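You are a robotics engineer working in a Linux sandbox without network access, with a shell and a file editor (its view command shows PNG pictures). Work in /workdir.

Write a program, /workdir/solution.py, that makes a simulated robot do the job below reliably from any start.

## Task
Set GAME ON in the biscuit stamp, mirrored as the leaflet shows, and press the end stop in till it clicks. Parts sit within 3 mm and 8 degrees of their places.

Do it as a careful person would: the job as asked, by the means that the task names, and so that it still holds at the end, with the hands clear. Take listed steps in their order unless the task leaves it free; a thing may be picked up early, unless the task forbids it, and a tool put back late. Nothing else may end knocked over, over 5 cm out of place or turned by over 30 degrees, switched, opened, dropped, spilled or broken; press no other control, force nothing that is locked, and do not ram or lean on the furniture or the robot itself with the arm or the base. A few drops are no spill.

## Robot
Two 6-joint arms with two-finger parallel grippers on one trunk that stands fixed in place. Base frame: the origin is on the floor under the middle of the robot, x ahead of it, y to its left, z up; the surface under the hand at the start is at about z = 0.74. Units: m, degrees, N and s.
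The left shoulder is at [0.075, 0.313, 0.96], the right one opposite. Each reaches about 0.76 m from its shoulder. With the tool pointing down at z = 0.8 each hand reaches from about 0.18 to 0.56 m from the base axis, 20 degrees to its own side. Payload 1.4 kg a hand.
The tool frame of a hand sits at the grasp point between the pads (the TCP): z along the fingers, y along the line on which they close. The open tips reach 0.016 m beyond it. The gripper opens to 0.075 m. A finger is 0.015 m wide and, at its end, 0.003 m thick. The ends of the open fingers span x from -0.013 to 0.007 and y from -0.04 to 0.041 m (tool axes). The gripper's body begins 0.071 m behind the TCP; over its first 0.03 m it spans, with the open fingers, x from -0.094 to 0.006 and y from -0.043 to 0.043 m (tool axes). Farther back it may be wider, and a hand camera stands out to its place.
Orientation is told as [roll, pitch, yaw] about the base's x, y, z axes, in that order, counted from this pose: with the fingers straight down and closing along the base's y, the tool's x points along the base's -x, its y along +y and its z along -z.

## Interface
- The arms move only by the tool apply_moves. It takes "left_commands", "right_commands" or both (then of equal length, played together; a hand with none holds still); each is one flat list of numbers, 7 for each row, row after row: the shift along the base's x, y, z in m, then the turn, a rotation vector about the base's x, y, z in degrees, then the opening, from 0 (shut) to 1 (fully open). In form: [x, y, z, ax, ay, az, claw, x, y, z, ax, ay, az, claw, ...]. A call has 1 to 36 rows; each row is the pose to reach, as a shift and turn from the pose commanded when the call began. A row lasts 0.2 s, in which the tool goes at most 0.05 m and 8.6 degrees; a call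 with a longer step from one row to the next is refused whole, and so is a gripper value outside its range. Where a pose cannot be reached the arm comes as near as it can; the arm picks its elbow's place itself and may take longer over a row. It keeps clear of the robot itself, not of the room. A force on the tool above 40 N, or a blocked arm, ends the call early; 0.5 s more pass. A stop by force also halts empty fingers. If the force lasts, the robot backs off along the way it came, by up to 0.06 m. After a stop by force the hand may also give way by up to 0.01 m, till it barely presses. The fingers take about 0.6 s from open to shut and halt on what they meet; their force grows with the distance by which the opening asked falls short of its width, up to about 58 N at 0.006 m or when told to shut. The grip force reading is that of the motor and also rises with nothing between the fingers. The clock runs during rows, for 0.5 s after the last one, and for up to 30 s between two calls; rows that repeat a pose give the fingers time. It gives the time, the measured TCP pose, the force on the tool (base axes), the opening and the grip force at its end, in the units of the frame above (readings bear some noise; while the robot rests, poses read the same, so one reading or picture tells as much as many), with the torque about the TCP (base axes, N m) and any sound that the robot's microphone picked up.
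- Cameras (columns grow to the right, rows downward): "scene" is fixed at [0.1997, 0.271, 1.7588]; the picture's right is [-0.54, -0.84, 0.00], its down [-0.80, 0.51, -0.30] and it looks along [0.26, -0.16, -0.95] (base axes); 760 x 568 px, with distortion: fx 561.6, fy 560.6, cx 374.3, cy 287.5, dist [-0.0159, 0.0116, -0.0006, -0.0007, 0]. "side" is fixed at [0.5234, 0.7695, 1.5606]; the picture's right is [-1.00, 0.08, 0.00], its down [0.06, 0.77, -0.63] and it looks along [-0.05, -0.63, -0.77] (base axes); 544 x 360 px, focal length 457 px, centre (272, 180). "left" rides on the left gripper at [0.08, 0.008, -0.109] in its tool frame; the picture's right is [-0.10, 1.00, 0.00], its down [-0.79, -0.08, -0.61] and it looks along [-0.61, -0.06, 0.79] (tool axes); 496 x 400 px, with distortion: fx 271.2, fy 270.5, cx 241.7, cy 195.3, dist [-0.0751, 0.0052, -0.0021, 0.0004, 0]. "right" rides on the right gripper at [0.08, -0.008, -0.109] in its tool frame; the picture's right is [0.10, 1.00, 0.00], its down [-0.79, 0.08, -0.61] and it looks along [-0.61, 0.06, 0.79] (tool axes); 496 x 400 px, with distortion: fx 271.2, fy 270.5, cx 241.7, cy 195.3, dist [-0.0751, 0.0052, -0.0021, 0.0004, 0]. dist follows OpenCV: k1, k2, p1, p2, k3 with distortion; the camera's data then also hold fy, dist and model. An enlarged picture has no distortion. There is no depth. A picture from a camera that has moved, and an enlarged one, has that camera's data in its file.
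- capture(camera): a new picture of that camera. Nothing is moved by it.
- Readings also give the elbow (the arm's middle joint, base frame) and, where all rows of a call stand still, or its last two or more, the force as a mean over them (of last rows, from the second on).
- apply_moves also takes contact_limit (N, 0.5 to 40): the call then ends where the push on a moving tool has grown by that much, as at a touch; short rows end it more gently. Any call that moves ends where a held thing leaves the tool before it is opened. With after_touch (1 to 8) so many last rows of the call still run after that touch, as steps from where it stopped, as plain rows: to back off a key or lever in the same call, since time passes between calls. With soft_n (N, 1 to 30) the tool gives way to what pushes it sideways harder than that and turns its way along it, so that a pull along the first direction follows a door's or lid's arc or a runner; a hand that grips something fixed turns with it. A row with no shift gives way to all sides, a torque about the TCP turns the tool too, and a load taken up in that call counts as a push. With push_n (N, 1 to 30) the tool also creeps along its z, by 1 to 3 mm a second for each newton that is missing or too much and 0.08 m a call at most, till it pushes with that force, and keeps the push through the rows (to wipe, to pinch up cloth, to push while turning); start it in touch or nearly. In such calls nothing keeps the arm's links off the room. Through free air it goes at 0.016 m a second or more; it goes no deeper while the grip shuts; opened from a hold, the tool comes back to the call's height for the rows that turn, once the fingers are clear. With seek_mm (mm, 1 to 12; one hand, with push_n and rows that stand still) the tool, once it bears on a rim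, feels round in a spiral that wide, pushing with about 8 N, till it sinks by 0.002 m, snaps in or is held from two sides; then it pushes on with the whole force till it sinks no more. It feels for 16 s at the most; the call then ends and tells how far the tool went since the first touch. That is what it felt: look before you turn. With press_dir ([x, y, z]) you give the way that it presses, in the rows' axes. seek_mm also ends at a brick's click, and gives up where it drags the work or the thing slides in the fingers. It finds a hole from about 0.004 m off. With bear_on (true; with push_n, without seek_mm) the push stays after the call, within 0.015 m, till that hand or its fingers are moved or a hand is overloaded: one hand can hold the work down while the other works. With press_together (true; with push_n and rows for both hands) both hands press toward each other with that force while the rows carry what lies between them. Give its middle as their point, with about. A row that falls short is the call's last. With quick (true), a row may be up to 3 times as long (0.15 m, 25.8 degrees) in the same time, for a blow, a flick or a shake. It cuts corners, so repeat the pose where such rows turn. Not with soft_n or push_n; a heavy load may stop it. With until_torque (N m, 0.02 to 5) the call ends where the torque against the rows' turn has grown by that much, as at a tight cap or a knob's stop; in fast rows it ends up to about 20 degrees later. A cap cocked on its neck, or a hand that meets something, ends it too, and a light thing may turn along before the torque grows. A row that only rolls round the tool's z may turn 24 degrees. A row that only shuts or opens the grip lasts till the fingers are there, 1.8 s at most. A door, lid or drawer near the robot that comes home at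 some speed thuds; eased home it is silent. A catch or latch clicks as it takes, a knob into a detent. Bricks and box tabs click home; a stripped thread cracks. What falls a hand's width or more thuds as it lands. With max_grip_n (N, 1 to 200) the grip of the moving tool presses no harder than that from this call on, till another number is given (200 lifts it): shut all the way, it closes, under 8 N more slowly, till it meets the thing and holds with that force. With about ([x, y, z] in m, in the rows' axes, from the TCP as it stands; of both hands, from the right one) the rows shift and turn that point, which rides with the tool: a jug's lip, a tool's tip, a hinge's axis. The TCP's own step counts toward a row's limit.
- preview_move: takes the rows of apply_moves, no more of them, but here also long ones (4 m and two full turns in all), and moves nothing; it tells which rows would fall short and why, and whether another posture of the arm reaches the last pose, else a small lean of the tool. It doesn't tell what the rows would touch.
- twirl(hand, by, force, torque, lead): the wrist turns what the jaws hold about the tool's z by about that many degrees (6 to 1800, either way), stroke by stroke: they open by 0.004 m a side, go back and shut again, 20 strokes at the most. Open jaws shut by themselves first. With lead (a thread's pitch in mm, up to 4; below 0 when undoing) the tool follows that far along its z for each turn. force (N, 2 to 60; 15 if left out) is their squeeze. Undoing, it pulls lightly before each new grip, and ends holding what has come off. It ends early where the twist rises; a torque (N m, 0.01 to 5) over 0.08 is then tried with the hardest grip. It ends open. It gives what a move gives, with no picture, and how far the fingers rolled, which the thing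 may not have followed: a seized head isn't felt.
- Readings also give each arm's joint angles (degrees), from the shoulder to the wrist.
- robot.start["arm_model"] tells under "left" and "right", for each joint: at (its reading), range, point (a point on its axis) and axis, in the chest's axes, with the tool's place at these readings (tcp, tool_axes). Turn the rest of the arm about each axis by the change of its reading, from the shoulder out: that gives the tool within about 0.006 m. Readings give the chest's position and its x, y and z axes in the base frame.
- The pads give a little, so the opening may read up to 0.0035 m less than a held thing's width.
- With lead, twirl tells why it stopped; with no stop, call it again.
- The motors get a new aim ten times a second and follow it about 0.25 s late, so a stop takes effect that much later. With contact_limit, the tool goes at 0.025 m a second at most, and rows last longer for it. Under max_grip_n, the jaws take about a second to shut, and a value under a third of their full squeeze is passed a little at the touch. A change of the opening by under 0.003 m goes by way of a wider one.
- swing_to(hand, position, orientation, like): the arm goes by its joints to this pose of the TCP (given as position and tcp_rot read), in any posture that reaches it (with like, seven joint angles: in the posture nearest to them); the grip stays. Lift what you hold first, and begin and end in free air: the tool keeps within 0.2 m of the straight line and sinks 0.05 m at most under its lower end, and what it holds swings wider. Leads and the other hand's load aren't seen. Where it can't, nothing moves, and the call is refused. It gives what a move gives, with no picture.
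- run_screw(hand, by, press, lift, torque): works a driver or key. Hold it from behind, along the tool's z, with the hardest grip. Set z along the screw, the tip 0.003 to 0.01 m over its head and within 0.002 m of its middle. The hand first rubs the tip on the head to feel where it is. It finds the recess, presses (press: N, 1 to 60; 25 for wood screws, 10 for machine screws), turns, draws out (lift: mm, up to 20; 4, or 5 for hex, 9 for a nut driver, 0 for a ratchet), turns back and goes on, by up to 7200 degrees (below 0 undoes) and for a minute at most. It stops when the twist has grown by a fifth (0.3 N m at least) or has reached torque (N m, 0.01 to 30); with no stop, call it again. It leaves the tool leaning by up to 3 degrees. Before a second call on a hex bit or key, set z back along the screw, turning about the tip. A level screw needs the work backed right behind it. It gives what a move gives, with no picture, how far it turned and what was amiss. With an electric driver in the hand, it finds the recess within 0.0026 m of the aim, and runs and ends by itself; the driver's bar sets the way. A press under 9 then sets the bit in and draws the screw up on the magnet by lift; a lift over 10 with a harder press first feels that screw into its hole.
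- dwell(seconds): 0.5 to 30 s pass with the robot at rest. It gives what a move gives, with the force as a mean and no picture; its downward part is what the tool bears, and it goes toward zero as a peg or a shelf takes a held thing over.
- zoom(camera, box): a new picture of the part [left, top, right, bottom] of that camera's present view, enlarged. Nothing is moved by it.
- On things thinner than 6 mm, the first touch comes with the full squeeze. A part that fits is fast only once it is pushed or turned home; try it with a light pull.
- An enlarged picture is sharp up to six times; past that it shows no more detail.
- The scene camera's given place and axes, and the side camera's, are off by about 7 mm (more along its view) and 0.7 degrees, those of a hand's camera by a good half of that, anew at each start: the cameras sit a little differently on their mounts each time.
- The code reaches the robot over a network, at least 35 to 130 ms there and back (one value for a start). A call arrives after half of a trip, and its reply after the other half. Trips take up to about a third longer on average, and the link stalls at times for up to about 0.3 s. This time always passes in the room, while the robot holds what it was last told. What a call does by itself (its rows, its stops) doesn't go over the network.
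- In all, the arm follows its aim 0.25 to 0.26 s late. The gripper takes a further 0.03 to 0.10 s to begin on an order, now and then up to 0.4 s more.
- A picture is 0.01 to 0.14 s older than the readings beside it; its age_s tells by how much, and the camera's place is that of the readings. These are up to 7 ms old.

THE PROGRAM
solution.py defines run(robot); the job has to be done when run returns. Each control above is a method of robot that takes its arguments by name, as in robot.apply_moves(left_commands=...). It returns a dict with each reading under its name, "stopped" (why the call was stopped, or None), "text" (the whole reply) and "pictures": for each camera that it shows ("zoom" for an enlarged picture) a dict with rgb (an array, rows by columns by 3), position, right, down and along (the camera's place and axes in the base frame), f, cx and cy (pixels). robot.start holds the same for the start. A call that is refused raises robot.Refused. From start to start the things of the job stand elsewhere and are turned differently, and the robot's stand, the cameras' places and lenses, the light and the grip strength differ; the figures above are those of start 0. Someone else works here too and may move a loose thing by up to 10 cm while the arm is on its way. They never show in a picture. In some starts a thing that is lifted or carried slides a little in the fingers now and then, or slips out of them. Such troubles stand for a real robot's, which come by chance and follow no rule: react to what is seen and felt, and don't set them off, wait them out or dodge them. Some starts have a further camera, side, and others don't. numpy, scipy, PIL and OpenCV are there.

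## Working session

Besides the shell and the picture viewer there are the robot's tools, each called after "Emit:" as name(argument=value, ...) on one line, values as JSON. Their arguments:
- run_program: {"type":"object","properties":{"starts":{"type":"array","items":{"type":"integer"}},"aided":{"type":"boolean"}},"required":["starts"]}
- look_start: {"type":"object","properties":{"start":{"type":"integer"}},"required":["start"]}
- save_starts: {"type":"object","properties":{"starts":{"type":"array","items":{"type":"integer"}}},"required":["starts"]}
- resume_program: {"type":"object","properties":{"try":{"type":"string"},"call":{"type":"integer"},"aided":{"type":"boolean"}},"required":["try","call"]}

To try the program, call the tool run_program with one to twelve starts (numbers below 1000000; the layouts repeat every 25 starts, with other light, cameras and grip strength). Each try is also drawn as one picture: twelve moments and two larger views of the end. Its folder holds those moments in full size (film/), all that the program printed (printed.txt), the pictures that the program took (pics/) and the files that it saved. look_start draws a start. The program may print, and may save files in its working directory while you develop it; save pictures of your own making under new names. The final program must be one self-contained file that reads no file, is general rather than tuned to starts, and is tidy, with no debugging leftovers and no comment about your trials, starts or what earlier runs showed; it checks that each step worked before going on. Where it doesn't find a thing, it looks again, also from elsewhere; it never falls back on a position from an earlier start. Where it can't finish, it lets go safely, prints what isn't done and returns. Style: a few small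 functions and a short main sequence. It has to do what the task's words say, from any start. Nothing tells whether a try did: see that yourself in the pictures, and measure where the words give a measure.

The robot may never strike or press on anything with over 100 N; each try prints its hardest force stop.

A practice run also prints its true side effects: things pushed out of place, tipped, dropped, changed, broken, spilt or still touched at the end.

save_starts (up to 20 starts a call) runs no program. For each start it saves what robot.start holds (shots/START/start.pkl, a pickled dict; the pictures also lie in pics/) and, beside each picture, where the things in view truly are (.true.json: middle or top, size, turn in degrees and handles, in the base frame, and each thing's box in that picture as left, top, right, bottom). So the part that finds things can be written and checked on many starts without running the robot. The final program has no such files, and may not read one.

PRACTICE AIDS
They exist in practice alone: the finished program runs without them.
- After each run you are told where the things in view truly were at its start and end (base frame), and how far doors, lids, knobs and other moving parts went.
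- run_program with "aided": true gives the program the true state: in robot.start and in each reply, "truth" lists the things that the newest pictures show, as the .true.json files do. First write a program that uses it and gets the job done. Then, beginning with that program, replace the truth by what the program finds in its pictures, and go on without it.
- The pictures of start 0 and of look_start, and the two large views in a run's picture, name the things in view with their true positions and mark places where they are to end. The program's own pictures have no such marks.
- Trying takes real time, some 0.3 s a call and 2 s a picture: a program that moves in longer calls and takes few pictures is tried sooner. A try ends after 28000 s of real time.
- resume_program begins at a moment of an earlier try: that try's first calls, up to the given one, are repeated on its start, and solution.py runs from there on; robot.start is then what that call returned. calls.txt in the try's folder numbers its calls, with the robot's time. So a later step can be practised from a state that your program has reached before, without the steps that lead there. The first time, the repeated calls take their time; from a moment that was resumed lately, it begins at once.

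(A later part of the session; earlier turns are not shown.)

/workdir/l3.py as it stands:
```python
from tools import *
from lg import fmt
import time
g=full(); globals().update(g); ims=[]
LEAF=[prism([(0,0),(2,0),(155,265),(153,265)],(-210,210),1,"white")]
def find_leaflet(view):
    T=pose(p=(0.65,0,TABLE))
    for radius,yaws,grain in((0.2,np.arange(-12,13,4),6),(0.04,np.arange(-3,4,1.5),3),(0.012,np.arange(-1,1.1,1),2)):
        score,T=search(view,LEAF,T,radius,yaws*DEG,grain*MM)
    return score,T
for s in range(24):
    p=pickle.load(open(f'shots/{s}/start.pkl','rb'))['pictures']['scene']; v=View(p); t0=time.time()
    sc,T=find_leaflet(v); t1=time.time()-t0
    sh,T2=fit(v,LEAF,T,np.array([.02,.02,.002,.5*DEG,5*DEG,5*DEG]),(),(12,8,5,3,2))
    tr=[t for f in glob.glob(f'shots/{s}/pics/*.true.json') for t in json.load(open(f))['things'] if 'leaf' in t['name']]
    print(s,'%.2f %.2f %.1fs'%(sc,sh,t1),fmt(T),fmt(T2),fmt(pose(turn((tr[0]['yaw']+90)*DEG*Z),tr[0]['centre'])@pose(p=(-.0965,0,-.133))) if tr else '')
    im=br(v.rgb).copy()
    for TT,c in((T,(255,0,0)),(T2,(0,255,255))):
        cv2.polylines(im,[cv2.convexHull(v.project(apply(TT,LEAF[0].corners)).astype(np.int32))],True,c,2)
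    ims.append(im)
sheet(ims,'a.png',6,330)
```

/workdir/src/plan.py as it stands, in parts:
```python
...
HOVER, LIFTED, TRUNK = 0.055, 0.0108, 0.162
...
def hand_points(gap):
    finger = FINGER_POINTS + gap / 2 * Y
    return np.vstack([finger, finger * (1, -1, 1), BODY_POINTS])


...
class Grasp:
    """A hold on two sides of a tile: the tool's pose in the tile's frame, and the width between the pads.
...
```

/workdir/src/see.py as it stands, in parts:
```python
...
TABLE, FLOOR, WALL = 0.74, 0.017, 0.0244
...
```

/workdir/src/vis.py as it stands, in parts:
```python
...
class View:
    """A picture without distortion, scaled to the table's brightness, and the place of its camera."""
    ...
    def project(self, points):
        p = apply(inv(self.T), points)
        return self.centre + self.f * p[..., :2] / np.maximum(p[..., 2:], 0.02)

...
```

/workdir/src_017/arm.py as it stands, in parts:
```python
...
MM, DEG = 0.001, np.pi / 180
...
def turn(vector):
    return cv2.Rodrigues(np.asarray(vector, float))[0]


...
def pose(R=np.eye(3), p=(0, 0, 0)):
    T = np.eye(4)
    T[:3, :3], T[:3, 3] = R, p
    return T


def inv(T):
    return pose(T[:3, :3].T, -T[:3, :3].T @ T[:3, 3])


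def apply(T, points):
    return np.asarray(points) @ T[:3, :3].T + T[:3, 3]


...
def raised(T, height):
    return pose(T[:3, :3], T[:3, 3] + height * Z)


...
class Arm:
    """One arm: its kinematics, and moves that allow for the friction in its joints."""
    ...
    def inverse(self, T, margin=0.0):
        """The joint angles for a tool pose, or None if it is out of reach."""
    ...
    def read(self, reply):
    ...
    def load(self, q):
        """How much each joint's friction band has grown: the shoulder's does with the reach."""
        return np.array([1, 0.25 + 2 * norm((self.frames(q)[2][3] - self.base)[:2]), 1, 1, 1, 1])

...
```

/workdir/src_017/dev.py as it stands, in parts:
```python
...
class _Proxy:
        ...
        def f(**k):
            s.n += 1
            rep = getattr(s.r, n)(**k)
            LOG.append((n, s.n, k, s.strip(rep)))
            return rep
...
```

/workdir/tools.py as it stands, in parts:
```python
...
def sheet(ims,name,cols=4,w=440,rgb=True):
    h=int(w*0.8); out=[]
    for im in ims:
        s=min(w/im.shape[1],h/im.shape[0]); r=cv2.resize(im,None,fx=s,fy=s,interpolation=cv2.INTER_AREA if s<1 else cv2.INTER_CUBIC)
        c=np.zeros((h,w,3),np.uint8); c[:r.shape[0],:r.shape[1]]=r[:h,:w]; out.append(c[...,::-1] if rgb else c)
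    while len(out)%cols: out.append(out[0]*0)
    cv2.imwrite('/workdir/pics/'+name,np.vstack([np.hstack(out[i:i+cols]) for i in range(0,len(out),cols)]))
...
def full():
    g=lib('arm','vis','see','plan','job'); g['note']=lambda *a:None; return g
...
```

View /workdir/pics/a.png

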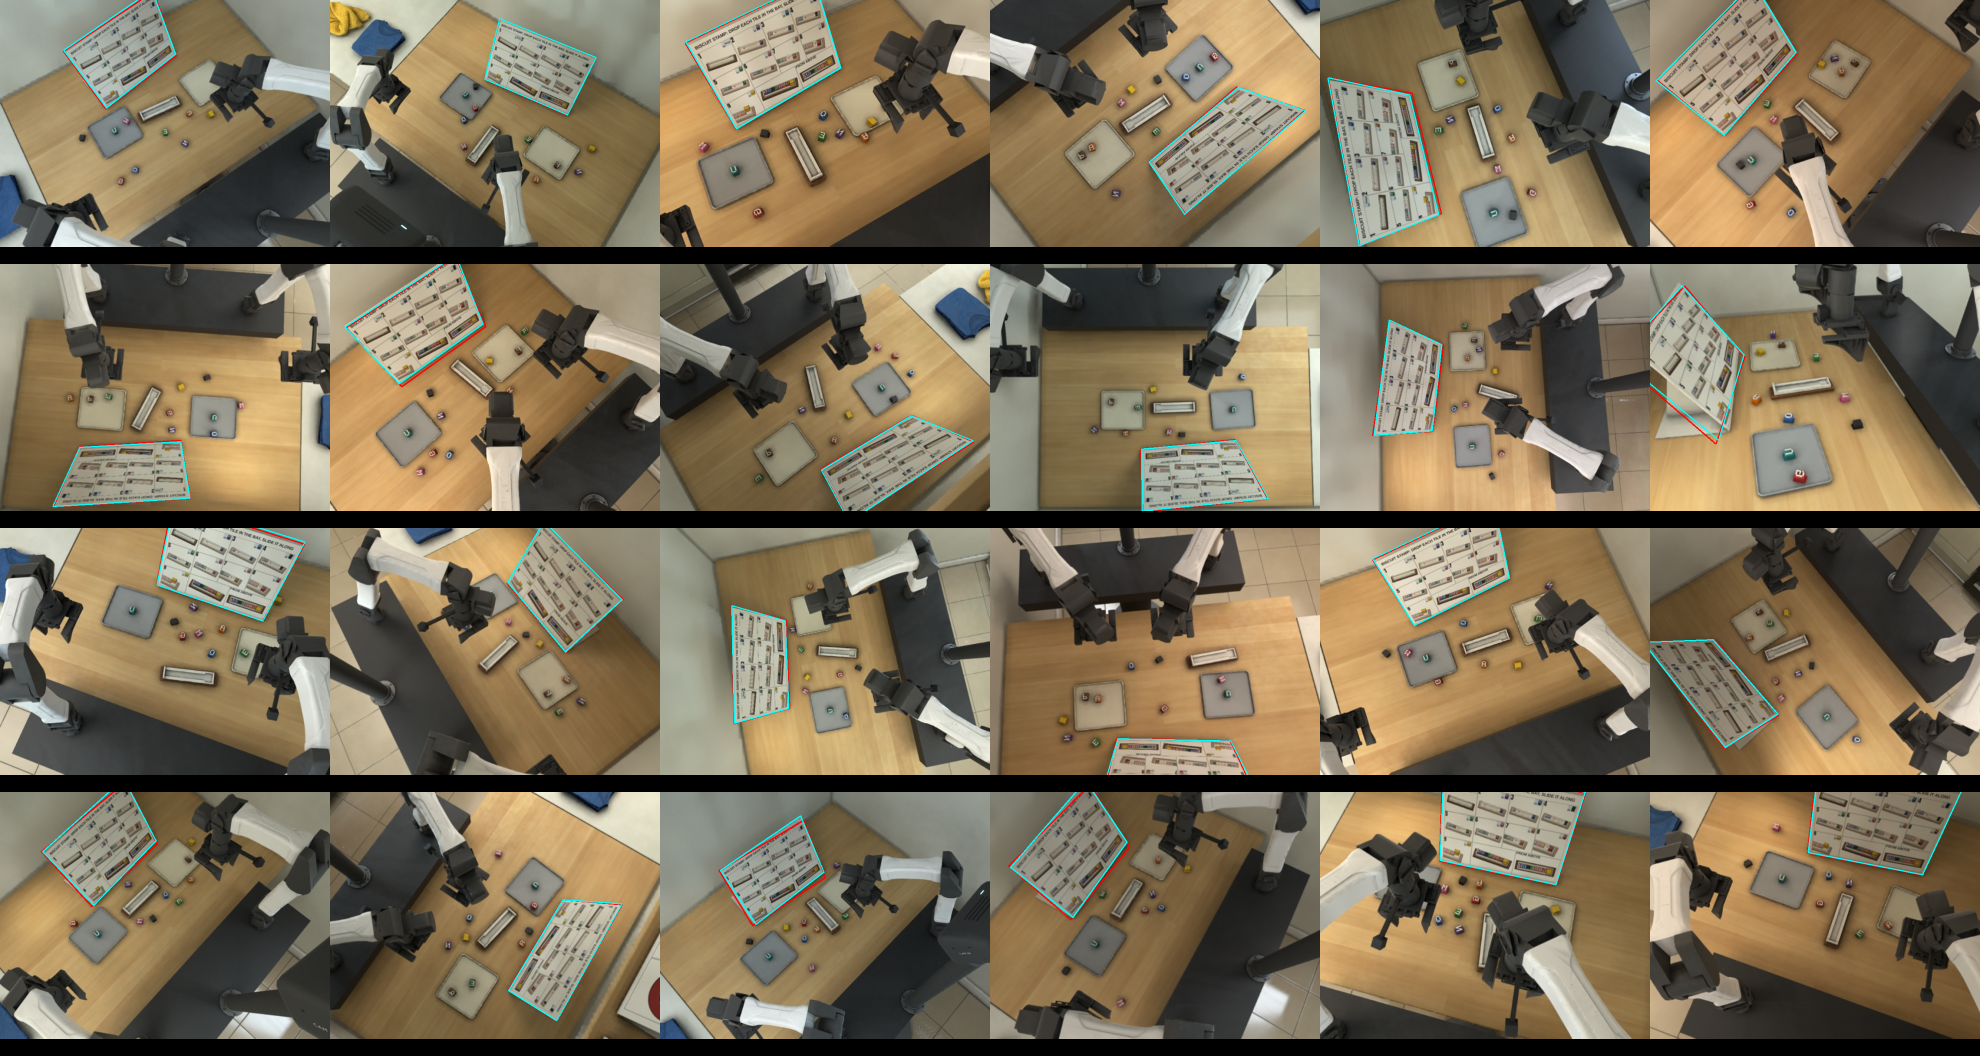

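```bash
cd /workdir && python3 - <<'E'
s=open('l3.py').read()
s=s.replace('[(0,0),(2,0),(155,265),(153,265)]','[(0,0),(193,0),(148,265)]').replace('.5*DEG,5*DEG,5*DEG','.5*DEG,.5*DEG,5*DEG')
s=s.replace("sheet(ims,'a.png',6,330)","sheet([ims[i] for i in (11,12,13,17,18,20,21,7)],'a.png',4,490)")
open('l3.py','w').write(s)
E
OMP_NUM_THREADS=1 python3 l3.py
```

```text
0 0.54 0.52 0.9s <702.3 56.1 740.0|0.0 -0.0 9.5> <706.7 57.3 737.1|0.1 0.3 9.0> 
1 0.55 0.51 0.6s <711.6 78.4 740.0|0.0 -0.0 10.5> <713.3 78.1 740.8|-0.0 -0.1 10.7> 
2 0.56 0.53 0.6s <653.6 37.1 740.0|0.0 -0.0 6.5> <657.3 37.1 735.5|-0.1 0.6 6.4> 
3 0.86 0.87 0.6s <629.0 105.5 740.0|0.0 -0.0 1.5> <626.6 105.4 745.3|0.2 0.6 1.3> <632.5 106.3 740.0|0.0 -0.0 1.0>
4 0.71 0.75 0.6s <668.2 -59.3 740.0|0.0 -0.0 -4.0> <671.2 -58.5 735.1|0.4 -0.1 -4.3> 
5 0.58 0.57 0.6s <708.3 -21.6 740.0|0.0 -0.0 4.5> <709.0 -19.8 741.9|-0.5 0.0 3.9> 
6 0.90 1.00 0.6s <644.8 -132.6 740.0|0.0 -0.0 7.5> <643.5 -132.4 740.1|0.4 0.5 7.4> <643.4 -136.4 740.0|0.0 -0.0 8.0>
7 0.53 0.53 0.6s <721.2 -1.1 740.0|0.0 -0.0 -3.5> <735.9 -3.0 745.7|-0.5 -1.3 -4.0> 
8 0.87 1.00 0.5s <668.8 114.6 740.0|0.0 -0.0 -7.5> <666.6 114.6 743.6|0.3 0.5 -7.1> <666.2 110.8 740.0|0.0 -0.0 -7.0>
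9 0.76 0.83 0.6s <659.4 182.8 740.0|0.0 -0.0 5.5> <658.3 185.8 743.3|0.7 0.4 5.4> 
10 0.68 0.73 0.4s <669.9 -37.6 740.0|0.0 -0.0 -8.0> <671.3 -36.3 740.6|0.1 -0.3 -8.1> 
11 0.52 0.22 0.7s <665.9 -89.8 740.0|0.0 -0.0 -11.5> <666.1 -128.0 740.3|0.1 0.1 -7.5> <642.6 -116.9 740.0|0.0 -0.0 -3.0>
12 0.70 0.73 0.6s <636.0 8.5 740.0|0.0 -0.0 -1.5> <640.5 5.9 733.3|-0.3 1.0 -1.4> 
13 0.55 0.54 0.6s <638.0 -9.0 740.0|0.0 -0.0 0.0> <637.1 -11.0 741.2|0.1 -0.0 0.5> 
14 0.70 0.76 0.4s <649.8 -110.4 740.0|0.0 -0.0 -7.5> <649.3 -109.3 735.8|-0.2 0.8 -8.1> <663.4 -103.6 740.0|0.0 -0.0 -8.0>
15 0.88 0.52 0.6s <707.6 78.9 740.0|0.0 -0.0 -6.5> <711.7 83.0 743.0|0.7 -0.8 -8.0> 
16 0.67 0.66 0.6s <676.7 4.2 740.0|0.0 -0.0 7.0> <678.0 5.9 736.0|0.7 0.6 7.3> 
17 0.79 0.74 0.6s <656.6 -79.9 740.0|0.0 -0.0 6.5> <655.3 -81.9 743.0|-0.4 0.9 6.9> 
18 0.59 0.57 0.6s <634.2 -149.7 740.0|0.0 -0.0 4.0> <636.0 -150.2 740.3|-0.4 0.3 3.9> 
19 0.85 1.00 0.7s <640.0 149.5 740.0|0.0 -0.0 1.5> <636.5 149.4 743.3|-0.1 0.8 1.2> 
20 0.51 0.33 0.5s <659.2 -29.3 740.0|0.0 -0.0 -4.0> <667.7 -36.0 740.1|-0.2 0.2 -3.5> 
21 0.54 0.27 0.6s <659.0 -62.0 740.0|0.0 -0.0 0.0> <667.6 -69.9 740.2|-0.2 0.1 1.2> <650.5 -54.7 740.0|0.0 -0.0 1.0>
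22 0.77 0.82 0.6s <676.0 35.5 740.0|0.0 -0.0 1.5> <681.8 35.5 734.7|0.1 0.7 1.1> 
23 0.80 0.85 0.6s <638.9 76.6 740.0|0.0 -0.0 8.0> <642.9 75.9 734.7|0.1 0.8 8.1> 
```

View /workdir/pics/a.png

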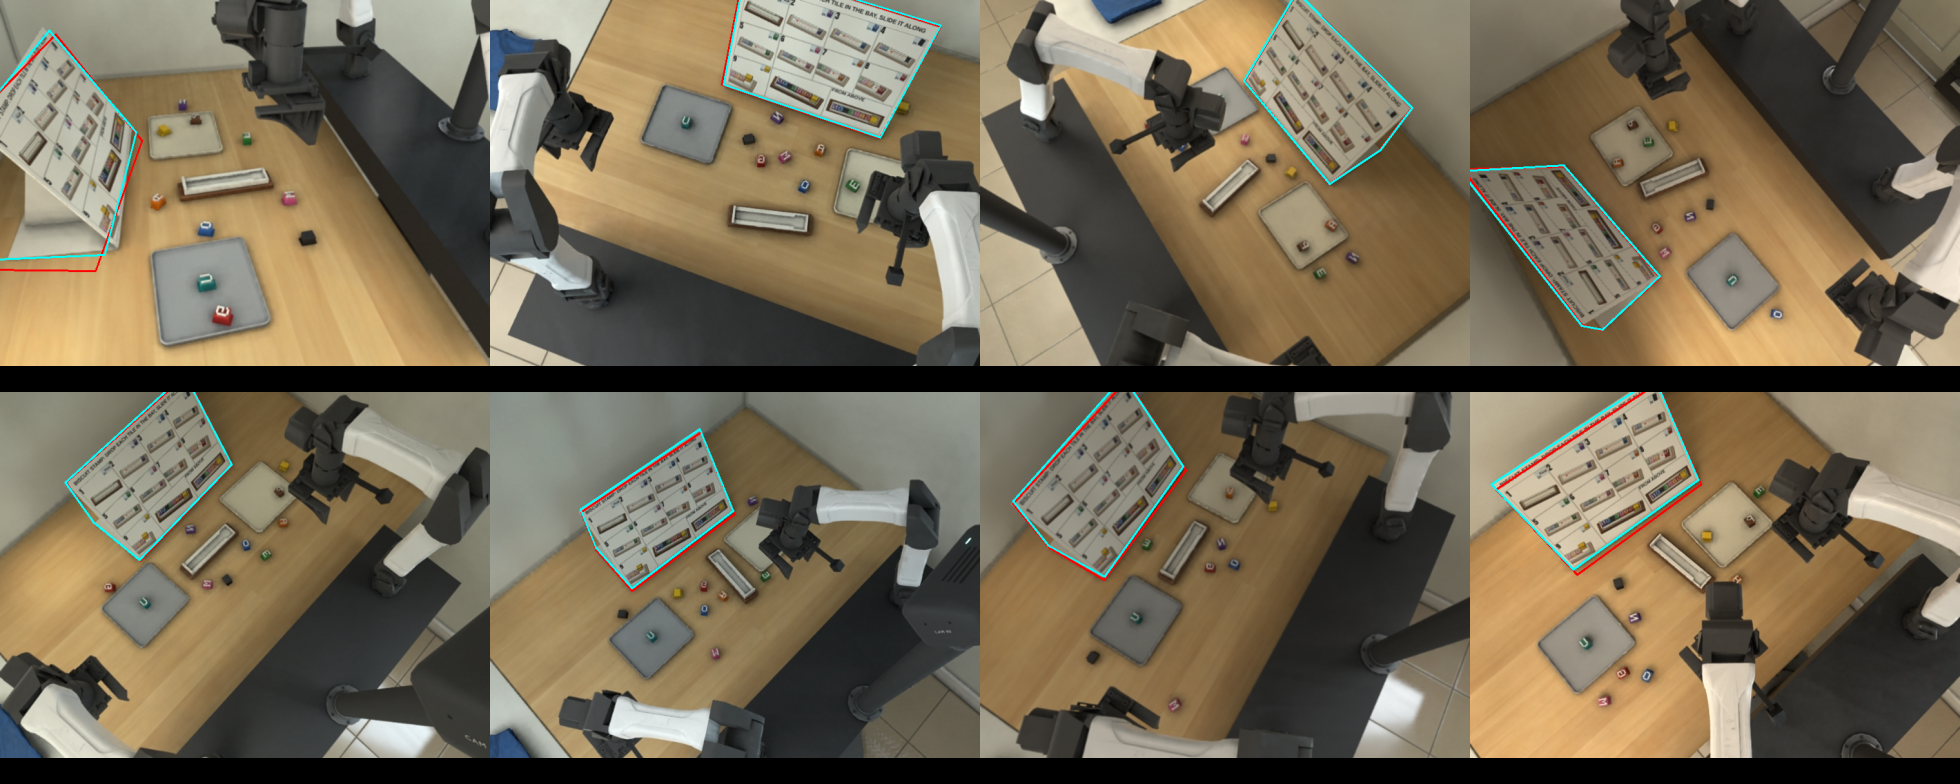

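```bash
cd /workdir && cat > l4.py <<'E'
from tools import *
from lg import fmt
g=full(); globals().update(g)
class R: pass
r=R(); r.start=pickle.load(open('shots/12/start.pkl','rb')); arm=Arm(r,'right')
leaf=pose(turn(-1.4*DEG*Z),(0.645,0.023,TABLE)); tile=pose(turn(-88*DEG*Z),(0.738,-0.218,0.74))
def lc(points):
    p=apply(inv(leaf),points); return np.maximum(np.abs(p[:,1])-0.21,0.49*p[:,2]-0.87*p[:,0]).min()
for q in range(4):
  for skew in (-60,-45,-30,-15,0,15,30,45):
    row=[]
    for tilt in range(30,76,5):
        G=Grasp('stop',q,tilt*DEG,skew*DEG); T=tile@G.T
        j=[arm.inverse(raised(T,h),0) for h in (0,HOVER)]
        if j[0] is None or j[1] is None: continue
        room=np.minimum(j-arm.LOW,arm.HIGH-j).min(0)
        far=max(k for k in range(0,100,5) if arm.inverse(pose(T[:3,:3],T[:3,3]+k*MM*X),-4*DEG) is not None)
        P=apply(T,hand_points(G.opening))
        row.append('%d: room %.0f(j%d) far %d leaf %.0f low %.0f'%(tilt,room.min()/DEG,room.argmin()+1,far,lc(P)/MM,(P[-81:,2].min()-TABLE)/MM))
    if row: print(q,skew,' | '.join(row))
E
python3 l4.py
```

```text
1 -30 60: room 10(j3) far 10 leaf -22 low -9 | 65: room 19(j3) far 20 leaf -23 low -24 | 70: room 24(j3) far 30 leaf -25 low -38 | 75: room 28(j3) far 35 leaf -27 low -52
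1 -15 55: room 17(j3) far 20 leaf -15 low 6 | 60: room 27(j3) far 30 leaf -14 low -9 | 65: room 33(j3) far 45 leaf -15 low -24 | 70: room 38(j3) far 50 leaf -15 low -38 | 75: room 38(j2) far 60 leaf -15 low -52
1 0 50: room 10(j3) far 10 leaf -14 low 19 | 55: room 24(j3) far 25 leaf -5 low 6 | 60: room 33(j3) far 40 leaf -3 low -9 | 65: room 39(j3) far 55 leaf -3 low -24 | 70: room 41(j2) far 65 leaf -3 low -38 | 75: room 39(j4) far 70 leaf -3 low -52
1 15 50: room 9(j3) far 10 leaf -4 low 19 | 55: room 23(j3) far 25 leaf 4 low 6 | 60: room 31(j3) far 40 leaf 4 low -9 | 65: room 38(j3) far 50 leaf 4 low -24 | 70: room 41(j2) far 60 leaf 4 low -38 | 75: room 39(j2) far 65 leaf 4 low -52
1 30 55: room 12(j3) far 10 leaf 3 low 6 | 60: room 23(j3) far 25 leaf 3 low -9 | 65: room 29(j3) far 35 leaf 3 low -24 | 70: room 34(j3) far 45 leaf 3 low -38 | 75: room 37(j2) far 50 leaf 3 low -52
1 45 65: room 9(j3) far 5 leaf 5 low -24 | 70: room 17(j3) far 15 leaf 5 low -38 | 75: room 21(j3) far 20 leaf 5 low -52
2 -60 55: room 12(j3) far 10 leaf 2 low 6 | 60: room 23(j3) far 25 leaf 2 low -9 | 65: room 29(j3) far 35 leaf 2 low -24 | 70: room 34(j3) far 45 leaf 3 low -38 | 75: room 37(j2) far 50 leaf 3 low -52
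2 -45 65: room 9(j3) far 5 leaf 7 low -24 | 70: room 17(j3) far 15 leaf 7 low -38 | 75: room 21(j3) far 20 leaf 7 low -52
```

```bash
cd /workdir && python3 lg.py 019_start15 plan see_tile closing gap survey | head -60 | cut -c1-200; python3 lg.py 019_start17 0 60 moves plan see_tile closing gap survey SETBACK | cut -c1-200 | tail -22
```

```text
11 survey N <418.7 278.3 740.0|-0.1 -0.2 93.7> <654.5 -306.3 741.8|-0.0 0.0 173.6> [21]
11 plan N 4.88 right <7.2 -0.0 26.7|180.0 35.0 -0.0> 0.00 <350.0 0.0 740.0|0.0 -0.0 -120.0> False
14 see_tile N 0.79 <661.3 -291.0 732.9|0.7 -1.4 175.4> <38.3 17.8 83.1|179.2 35.6 -2.4> 0.69
16 see_tile N 0.77 <662.6 -291.3 734.6|1.4 -1.5 174.7> <18.5 -0.1 43.2|-178.9 34.6 0.8> 0.83
20 see_tile N 0.77 <662.1 -291.5 734.2|1.6 -1.6 174.5> <20.7 0.6 40.4|-179.2 35.1 0.2> 0.83
26 closing <8.9 -0.0 26.2|-179.3 33.7 0.5> <11.2 0.0 25.6|180.0 35.0 -0.0>
27 gap 21.20 22.00
41 survey N <418.7 278.3 740.0|-0.1 -0.2 93.8> <351.6 8.8 741.3|0.4 0.2 -121.5> [20]
41 plan N 0.07 left <1.6 0.0 25.7|180.0 -0.0 180.0> 0.00 <414.0 349.2 760.8|-0.1 -0.2 93.8> True
44 see_tile N 0.61 <353.0 11.1 742.3|0.7 0.0 -119.8> <-15.2 3.0 76.5|-180.0 0.1 178.4> 0.79
46 see_tile N 0.71 <351.5 10.3 743.2|0.9 -0.2 -119.6> <1.1 -0.7 45.9|-179.6 0.3 179.6> 0.88
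48 closing <1.3 0.8 25.7|-178.7 0.6 -179.9> <1.0 0.0 26.8|180.0 -0.0 180.0>
49 gap 21.40 22.00
85 survey N <418.0 278.3 740.0|-0.1 -0.2 94.1> <413.3 352.2 757.2|-0.7 0.1 94.2> [20]
117 survey N <418.0 277.8 740.0|-0.1 -0.2 94.1> <422.7 204.2 756.7|-0.2 -0.1 94.0> [20]
120 survey O <418.0 277.8 740.0|-0.1 -0.2 94.1> <413.7 -46.6 741.4|-0.1 0.3 91.7> [19]
120 plan O 0.30 left <0.9 -0.0 26.5|180.0 10.0 -0.0> 0.00 <412.9 348.8 760.7|0.1 0.2 -85.9> True
123 see_tile O 0.75 <414.0 -45.1 743.0|-0.7 1.1 93.8> <13.1 -1.2 82.2|179.3 9.4 -1.7> 0.88
125 see_tile O 0.98 <413.6 -45.5 743.2|-0.6 0.9 93.8> <6.5 0.9 46.4|179.7 9.8 0.3> 0.87
130 closing <3.6 0.4 26.3|179.8 9.7 0.3> <3.9 0.0 27.3|180.0 10.0 -0.0>
131 gap 21.50 22.00
155 survey O <418.0 277.8 740.0|-0.1 -0.2 94.1> <412.6 348.5 757.2|-0.1 0.1 93.8> [19]
184 survey O <418.3 277.2 740.0|-0.1 -0.2 94.1> <422.2 223.9 756.8|-0.2 -0.1 92.9> [19]
187 survey blank <418.3 277.2 740.0|-0.1 -0.2 94.1> <399.6 65.8 738.6|-0.1 0.1 23.7> [21]
187 plan blank 0.02 left <2.3 0.0 25.9|180.0 -0.0 180.0> 0.00 <413.1 348.1 760.7|-0.1 -0.2 94.1> True
190 see_tile blank 0.94 <403.6 71.0 737.3|0.1 -1.0 25.4> <-4.6 3.3 88.2|-179.2 1.4 178.3> 0.76
192 see_tile blank 0.81 <404.9 72.1 737.7|0.1 -1.2 25.9> <-2.3 -2.4 46.7|179.4 0.8 179.6> 0.83
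194 see_tile blank 0.81 <404.5 72.0 737.8|0.1 -1.2 26.0> <2.4 0.1 43.8|179.8 -0.1 179.8> 0.82
198 closing <2.2 1.1 25.9|179.8 0.1 179.9> <1.0 0.0 26.8|180.0 -0.0 180.0>
199 gap 21.50 22.00
224 survey blank <418.2 277.2 740.0|-0.1 -0.2 94.1> <412.9 349.1 757.2|-0.1 -0.2 94.5> [19]
254 survey blank <418.2 276.9 740.0|-0.1 -0.2 94.1> <420.1 243.6 756.9|-0.1 -0.2 93.5> [20]
257 survey E <418.2 276.9 740.0|-0.1 -0.2 94.1> <683.1 -204.4 741.0|0.2 0.2 -48.5> [18]
257 plan E 13.22 right <-1.4 -5.3 25.4|180.0 45.0 -105.0> -0.26 <350.0 0.0 740.0|0.0 -0.0 0.0> False
260 see_tile E 0.62 <690.2 -187.8 733.4|-1.2 0.1 -47.1> <52.5 3.1 64.6|134.9 -12.1 -102.3> 0.79
262 see_tile E 0.93 <691.3 -187.2 734.1|-1.2 0.1 -47.1> <23.0 -2.1 37.7|136.3 -10.1 -100.5> 0.79
266 see_tile E 0.94 <691.0 -187.2 733.7|-1.2 0.2 -47.2> <26.2 -0.5 35.5|136.1 -10.5 -100.8> 0.78
272 closing <14.0 -0.3 21.9|136.1 -10.7 -100.9> <13.6 -0.0 23.6|136.0 -10.5 -100.7>
273 gap 19.20 20.00
285 survey E <418.2 276.9 740.0|-0.1 -0.2 94.1> <352.2 10.2 739.3|-0.0 -0.3 -15.9> [18]
285 plan E 0.02 left <2.9 0.0 26.4|180.0 -0.0 180.0> 0.00 <413.1 347.8 760.8|-0.1 -0.2 94.1> True
288 see_tile E 0.46 <354.8 12.9 740.9|0.6 1.0 -13.7> <-2.5 1.8 83.0|-178.9 -1.1 177.9> 0.89
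290 see_tile E 0.52 <356.6 13.5 740.0|0.4 0.5 -13.6> <-0.4 2.8 49.1|-180.0 0.6 -179.9> 0.86
294 closing <2.5 -0.3 26.4|178.9 0.8 179.7> <1.0 0.0 26.8|180.0 -0.0 180.0>
295 gap 21.50 22.00
319 survey E <418.2 276.9 740.0|-0.1 -0.2 94.1> <412.1 348.8 757.2|0.1 -0.1 94.9> [19]
348 survey E <418.3 275.9 740.0|-0.1 -0.2 94.1> <418.5 262.6 756.9|-0.2 -0.1 94.0> [18]
351 survey M <418.3 275.9 740.0|-0.1 -0.2 94.1> <509.0 296.7 741.1|0.3 -0.0 -162.1> [17]
351 plan M 0.90 left <-0.8 0.0 27.9|180.0 -0.0 -0.0> 0.00 <413.1 346.9 760.8|-0.1 -0.2 94.1> True
354 see_tile M 0.53 <507.6 304.1 742.3|-1.9 -2.7 -160.4> <0.8 -0.5 78.4|177.5 2.9 -1.6> 0.81
356 see_tile M 0.59 <506.5 303.6 741.6|-1.8 -0.7 -160.6> <-3.7 -1.1 43.6|-180.0 -2.8 0.3> 0.75
359 closing <1.2 -0.2 27.9|179.8 0.7 0.3> <1.0 0.0 26.8|180.0 -0.0 -0.0>
360 gap 21.40 22.00
383 survey M <418.3 276.0 740.0|-0.1 -0.2 94.1> <412.4 348.8 757.2|-0.2 0.1 94.4> [18]
411 survey M <418.4 275.3 740.0|-0.2 -0.2 94.1> <418.3 281.9 757.0|-0.3 -0.1 93.9> [16]
414 survey A <418.4 275.3 740.0|-0.2 -0.2 94.1> <525.7 -186.6 741.2|-0.3 0.0 88.3> [16]
414 plan A 2.23 right <-1.1 0.0 27.6|180.0 10.0 180.0> 0.00 <350.0 0.0 740.0|0.0 -0.0 0.0> False
417 see_tile A 0.66 <529.7 -173.4 741.1|1.6 0.7 90.0> <17.4 8.1 80.7|-176.7 -10.9 177.9> 0.74
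419 see_tile A 0.75 <531.0 -174.7 741.2|1.7 0.5 89.7> <9.9 3.0 51.6|-178.8 -10.1 -179.8> 0.74
421 see_tile A 0.78 <531.0 -175.2 741.4|1.9 0.4 89.6> <7.0 -0.8 42.6|-179.9 -9.7 -179.5> 0.70
   24 r t=56 rows=2 cmd=[0.0 0.0 0.0] p=[488.0 51.3 768.0] F=[-0.7 -1.4 1.3] gap=21.2  
24 gap 21.20 22.00
24 SETBACK N a pose is out of reach
24 SETBACK N a pose is out of reach
24 SETBACK N a pose is out of reach
24 SETBACK N a pose is out of reach
24 SETBACK N a pose is out of reach
24 SETBACK N a pose is out of reach
24 SETBACK N a pose is out of reach
24 SETBACK N a pose is out of reach
24 SETBACK N a pose is out of reach
24 SETBACK N a pose is out of reach
24 SETBACK N a pose is out of reach
24 SETBACK N a pose is out of reach
24 SETBACK N a pose is out of reach
24 SETBACK N a pose is out of reach
24 SETBACK N a pose is out of reach
24 SETBACK N a pose is out of reach
24 SETBACK letting go a pose is out of reach
24 SETBACK letting go a pose is out of reach
24 SETBACK letting go a pose is out of reach
24 SETBACK drawing back a pose is out of reach
```

```bash
cd /workdir && cat > hb2.py <<'E'
from tools import *
g=full(); globals().update(g); ims=[]
class R: pass
for s,cam,hand in((13,'scene','left'),(11,'scene','right'),(7,'scene','right'),(12,'side','right'),(22,'scene','right'),(18,'scene','right')):
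    r=R(); r.start=pickle.load(open(f'shots/{s}/start.pkl','rb'))
    if cam not in r.start['pictures']: continue
    v=View(r.start['pictures'][cam])
    for hand in('left','right'):
        arm=Arm(r,hand); uv=v.project(apply(arm.T,hand_points(0.075)))
        if uv.min()<0 or np.any(uv.max(0)>v.rgb.shape[1::-1]): continue
        k=4; im=cv2.resize(np.clip(v.rgb**0.6*200,0,255).astype(np.uint8),None,fx=k,fy=k,interpolation=cv2.INTER_CUBIC); uv=(uv+.5)*k
        for i,c in enumerate(((255,0,0),(0,255,0),(0,128,255))):
            cv2.polylines(im,[cv2.convexHull(uv[len(uv)-81+27*i:][:27].astype(np.int32))],True,c,1)
        for p in uv[:-81]: cv2.circle(im,tuple(p.astype(int)),2,(255,255,0),-1)
        lo=np.maximum(uv.min(0)-50,0).astype(int); hi=(uv.max(0)+50).astype(int); ims.append(im[lo[1]:hi[1],lo[0]:hi[0]])
sheet(ims,'a.png',3,640)
E
python3 hb2.py
```

```text
(no output)
```

View /workdir/pics/a.png

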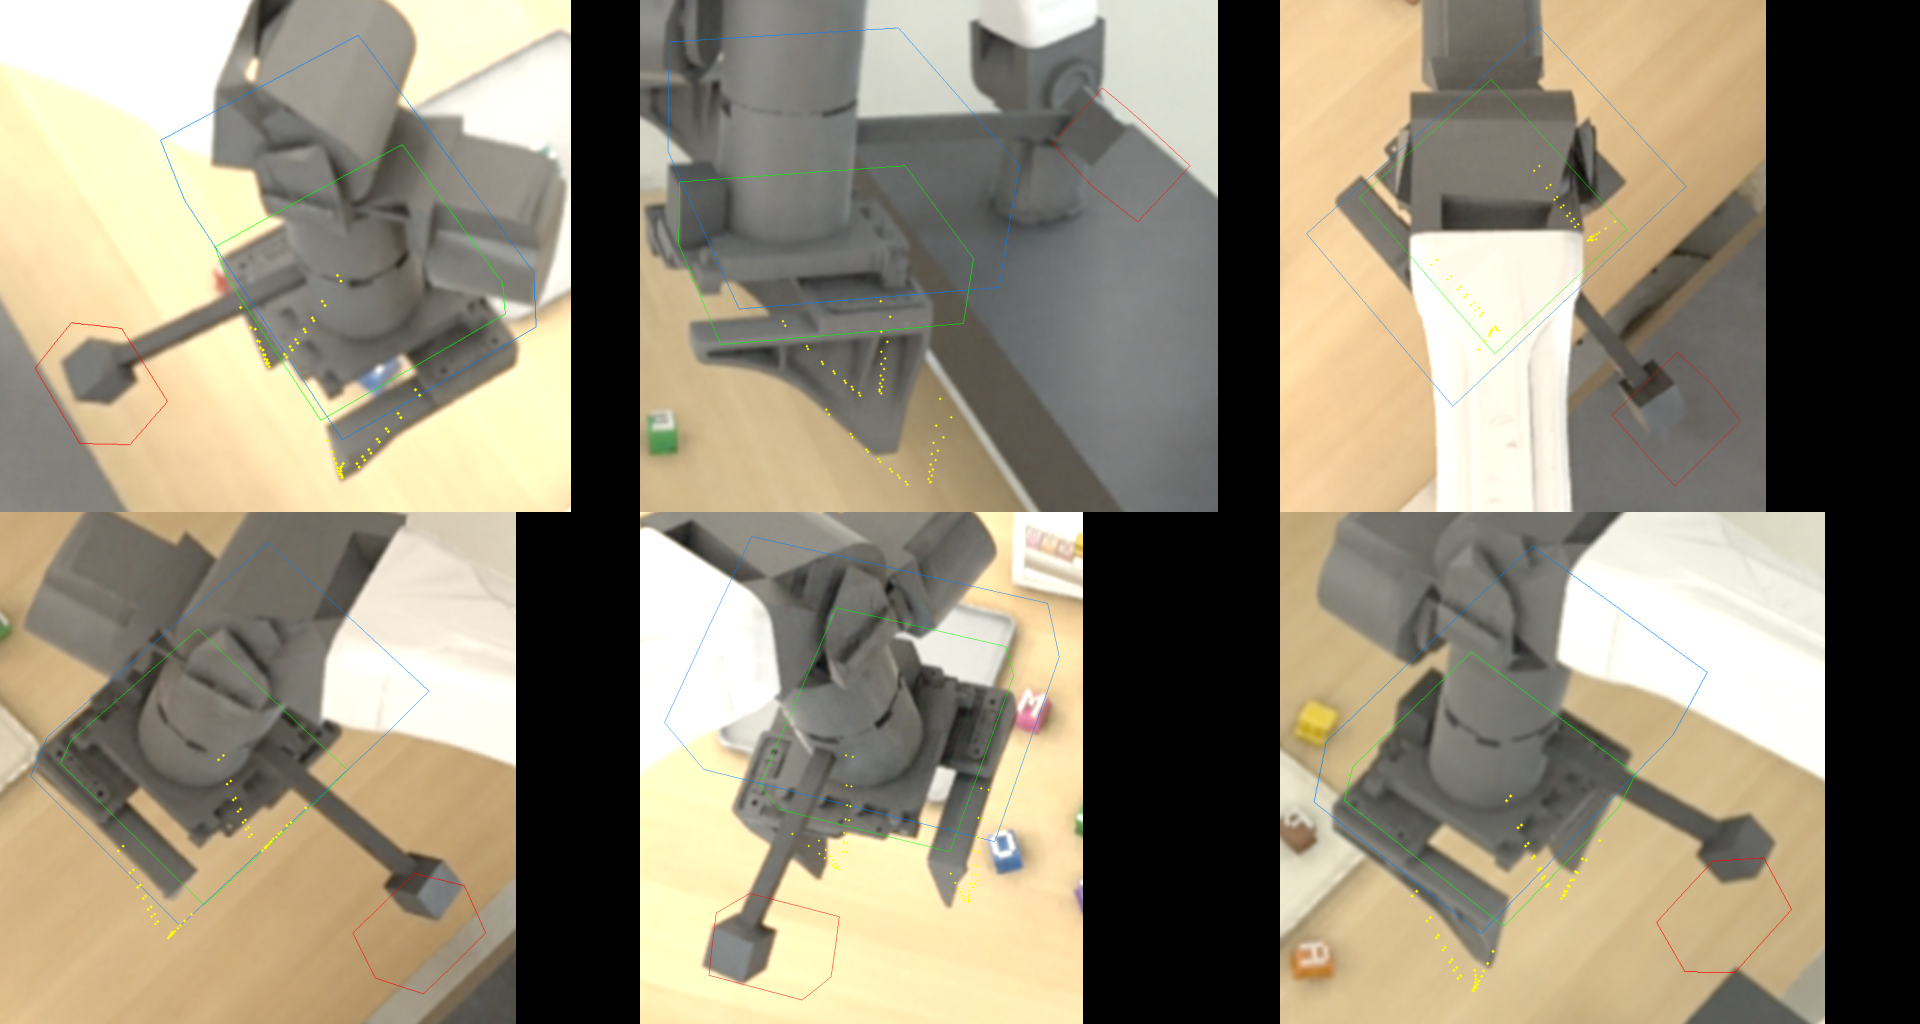

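```bash
cd /workdir && for s in 13 18 20 23; do echo == $s; python3 lg.py 019_start$s SETBACK | cut -c1-200; done
```

```text
== 13
   502 l t=1134 rows=6 cmd=[-1.3 5.9 -51.0] p=[351.8 4.5 782.9] F=[0.7 0.1 0.0] gap=0.0 stopped in row 6 (left hand): the held thing left the tool; the commanded pose is now the measured one 
502 SETBACK G the left arm stopped: stopped in row 6 (left hand): the held thing left the tool; the commanded pose is now the measured one
   661 r t=1426 rows=12 cmd=[-14.9 -10.5 -19.6] p=[469.9 -57.1 788.3] F=[-1.0 -1.3 7.0] gap=0.0  snap
== 18
14 SETBACK N something may have been moved
446 SETBACK G something may have been moved
548 SETBACK stop it was not gripped squarely
   632 r t=1270 rows=6 cmd=[22.5 8.5 38.5] p=[491.3 -142.0 797.2] F=[-1.0 -0.3 -1.7] gap=0.3  snap
== 20
   174 l t=320 rows=7 cmd=[7.4 -1.0 82.8] p=[621.5 265.3 814.7] F=[-1.9 0.1 0.5] gap=0.5 stopped in row 7 (left hand): the held thing left the tool; the commanded pose is now the measured one 
174 SETBACK blank the left arm stopped: stopped in row 7 (left hand): the held thing left the tool; the commanded pose is now the measured one
294 SETBACK E it is not where it was seen
   644 r t=1337 rows=12 cmd=[-18.7 -16.7 -24.2] p=[546.6 -69.2 785.2] F=[-1.8 -1.0 6.2] gap=0.0  snap
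== 23
29 SETBACK N it cannot reach the bay as it is held
197 SETBACK blank it is not where it was seen
   630 l t=1274 rows=12 cmd=[-18.0 12.9 -39.0] p=[484.3 99.0 793.9] F=[0.6 0.1 6.0] gap=0.0  snap
```

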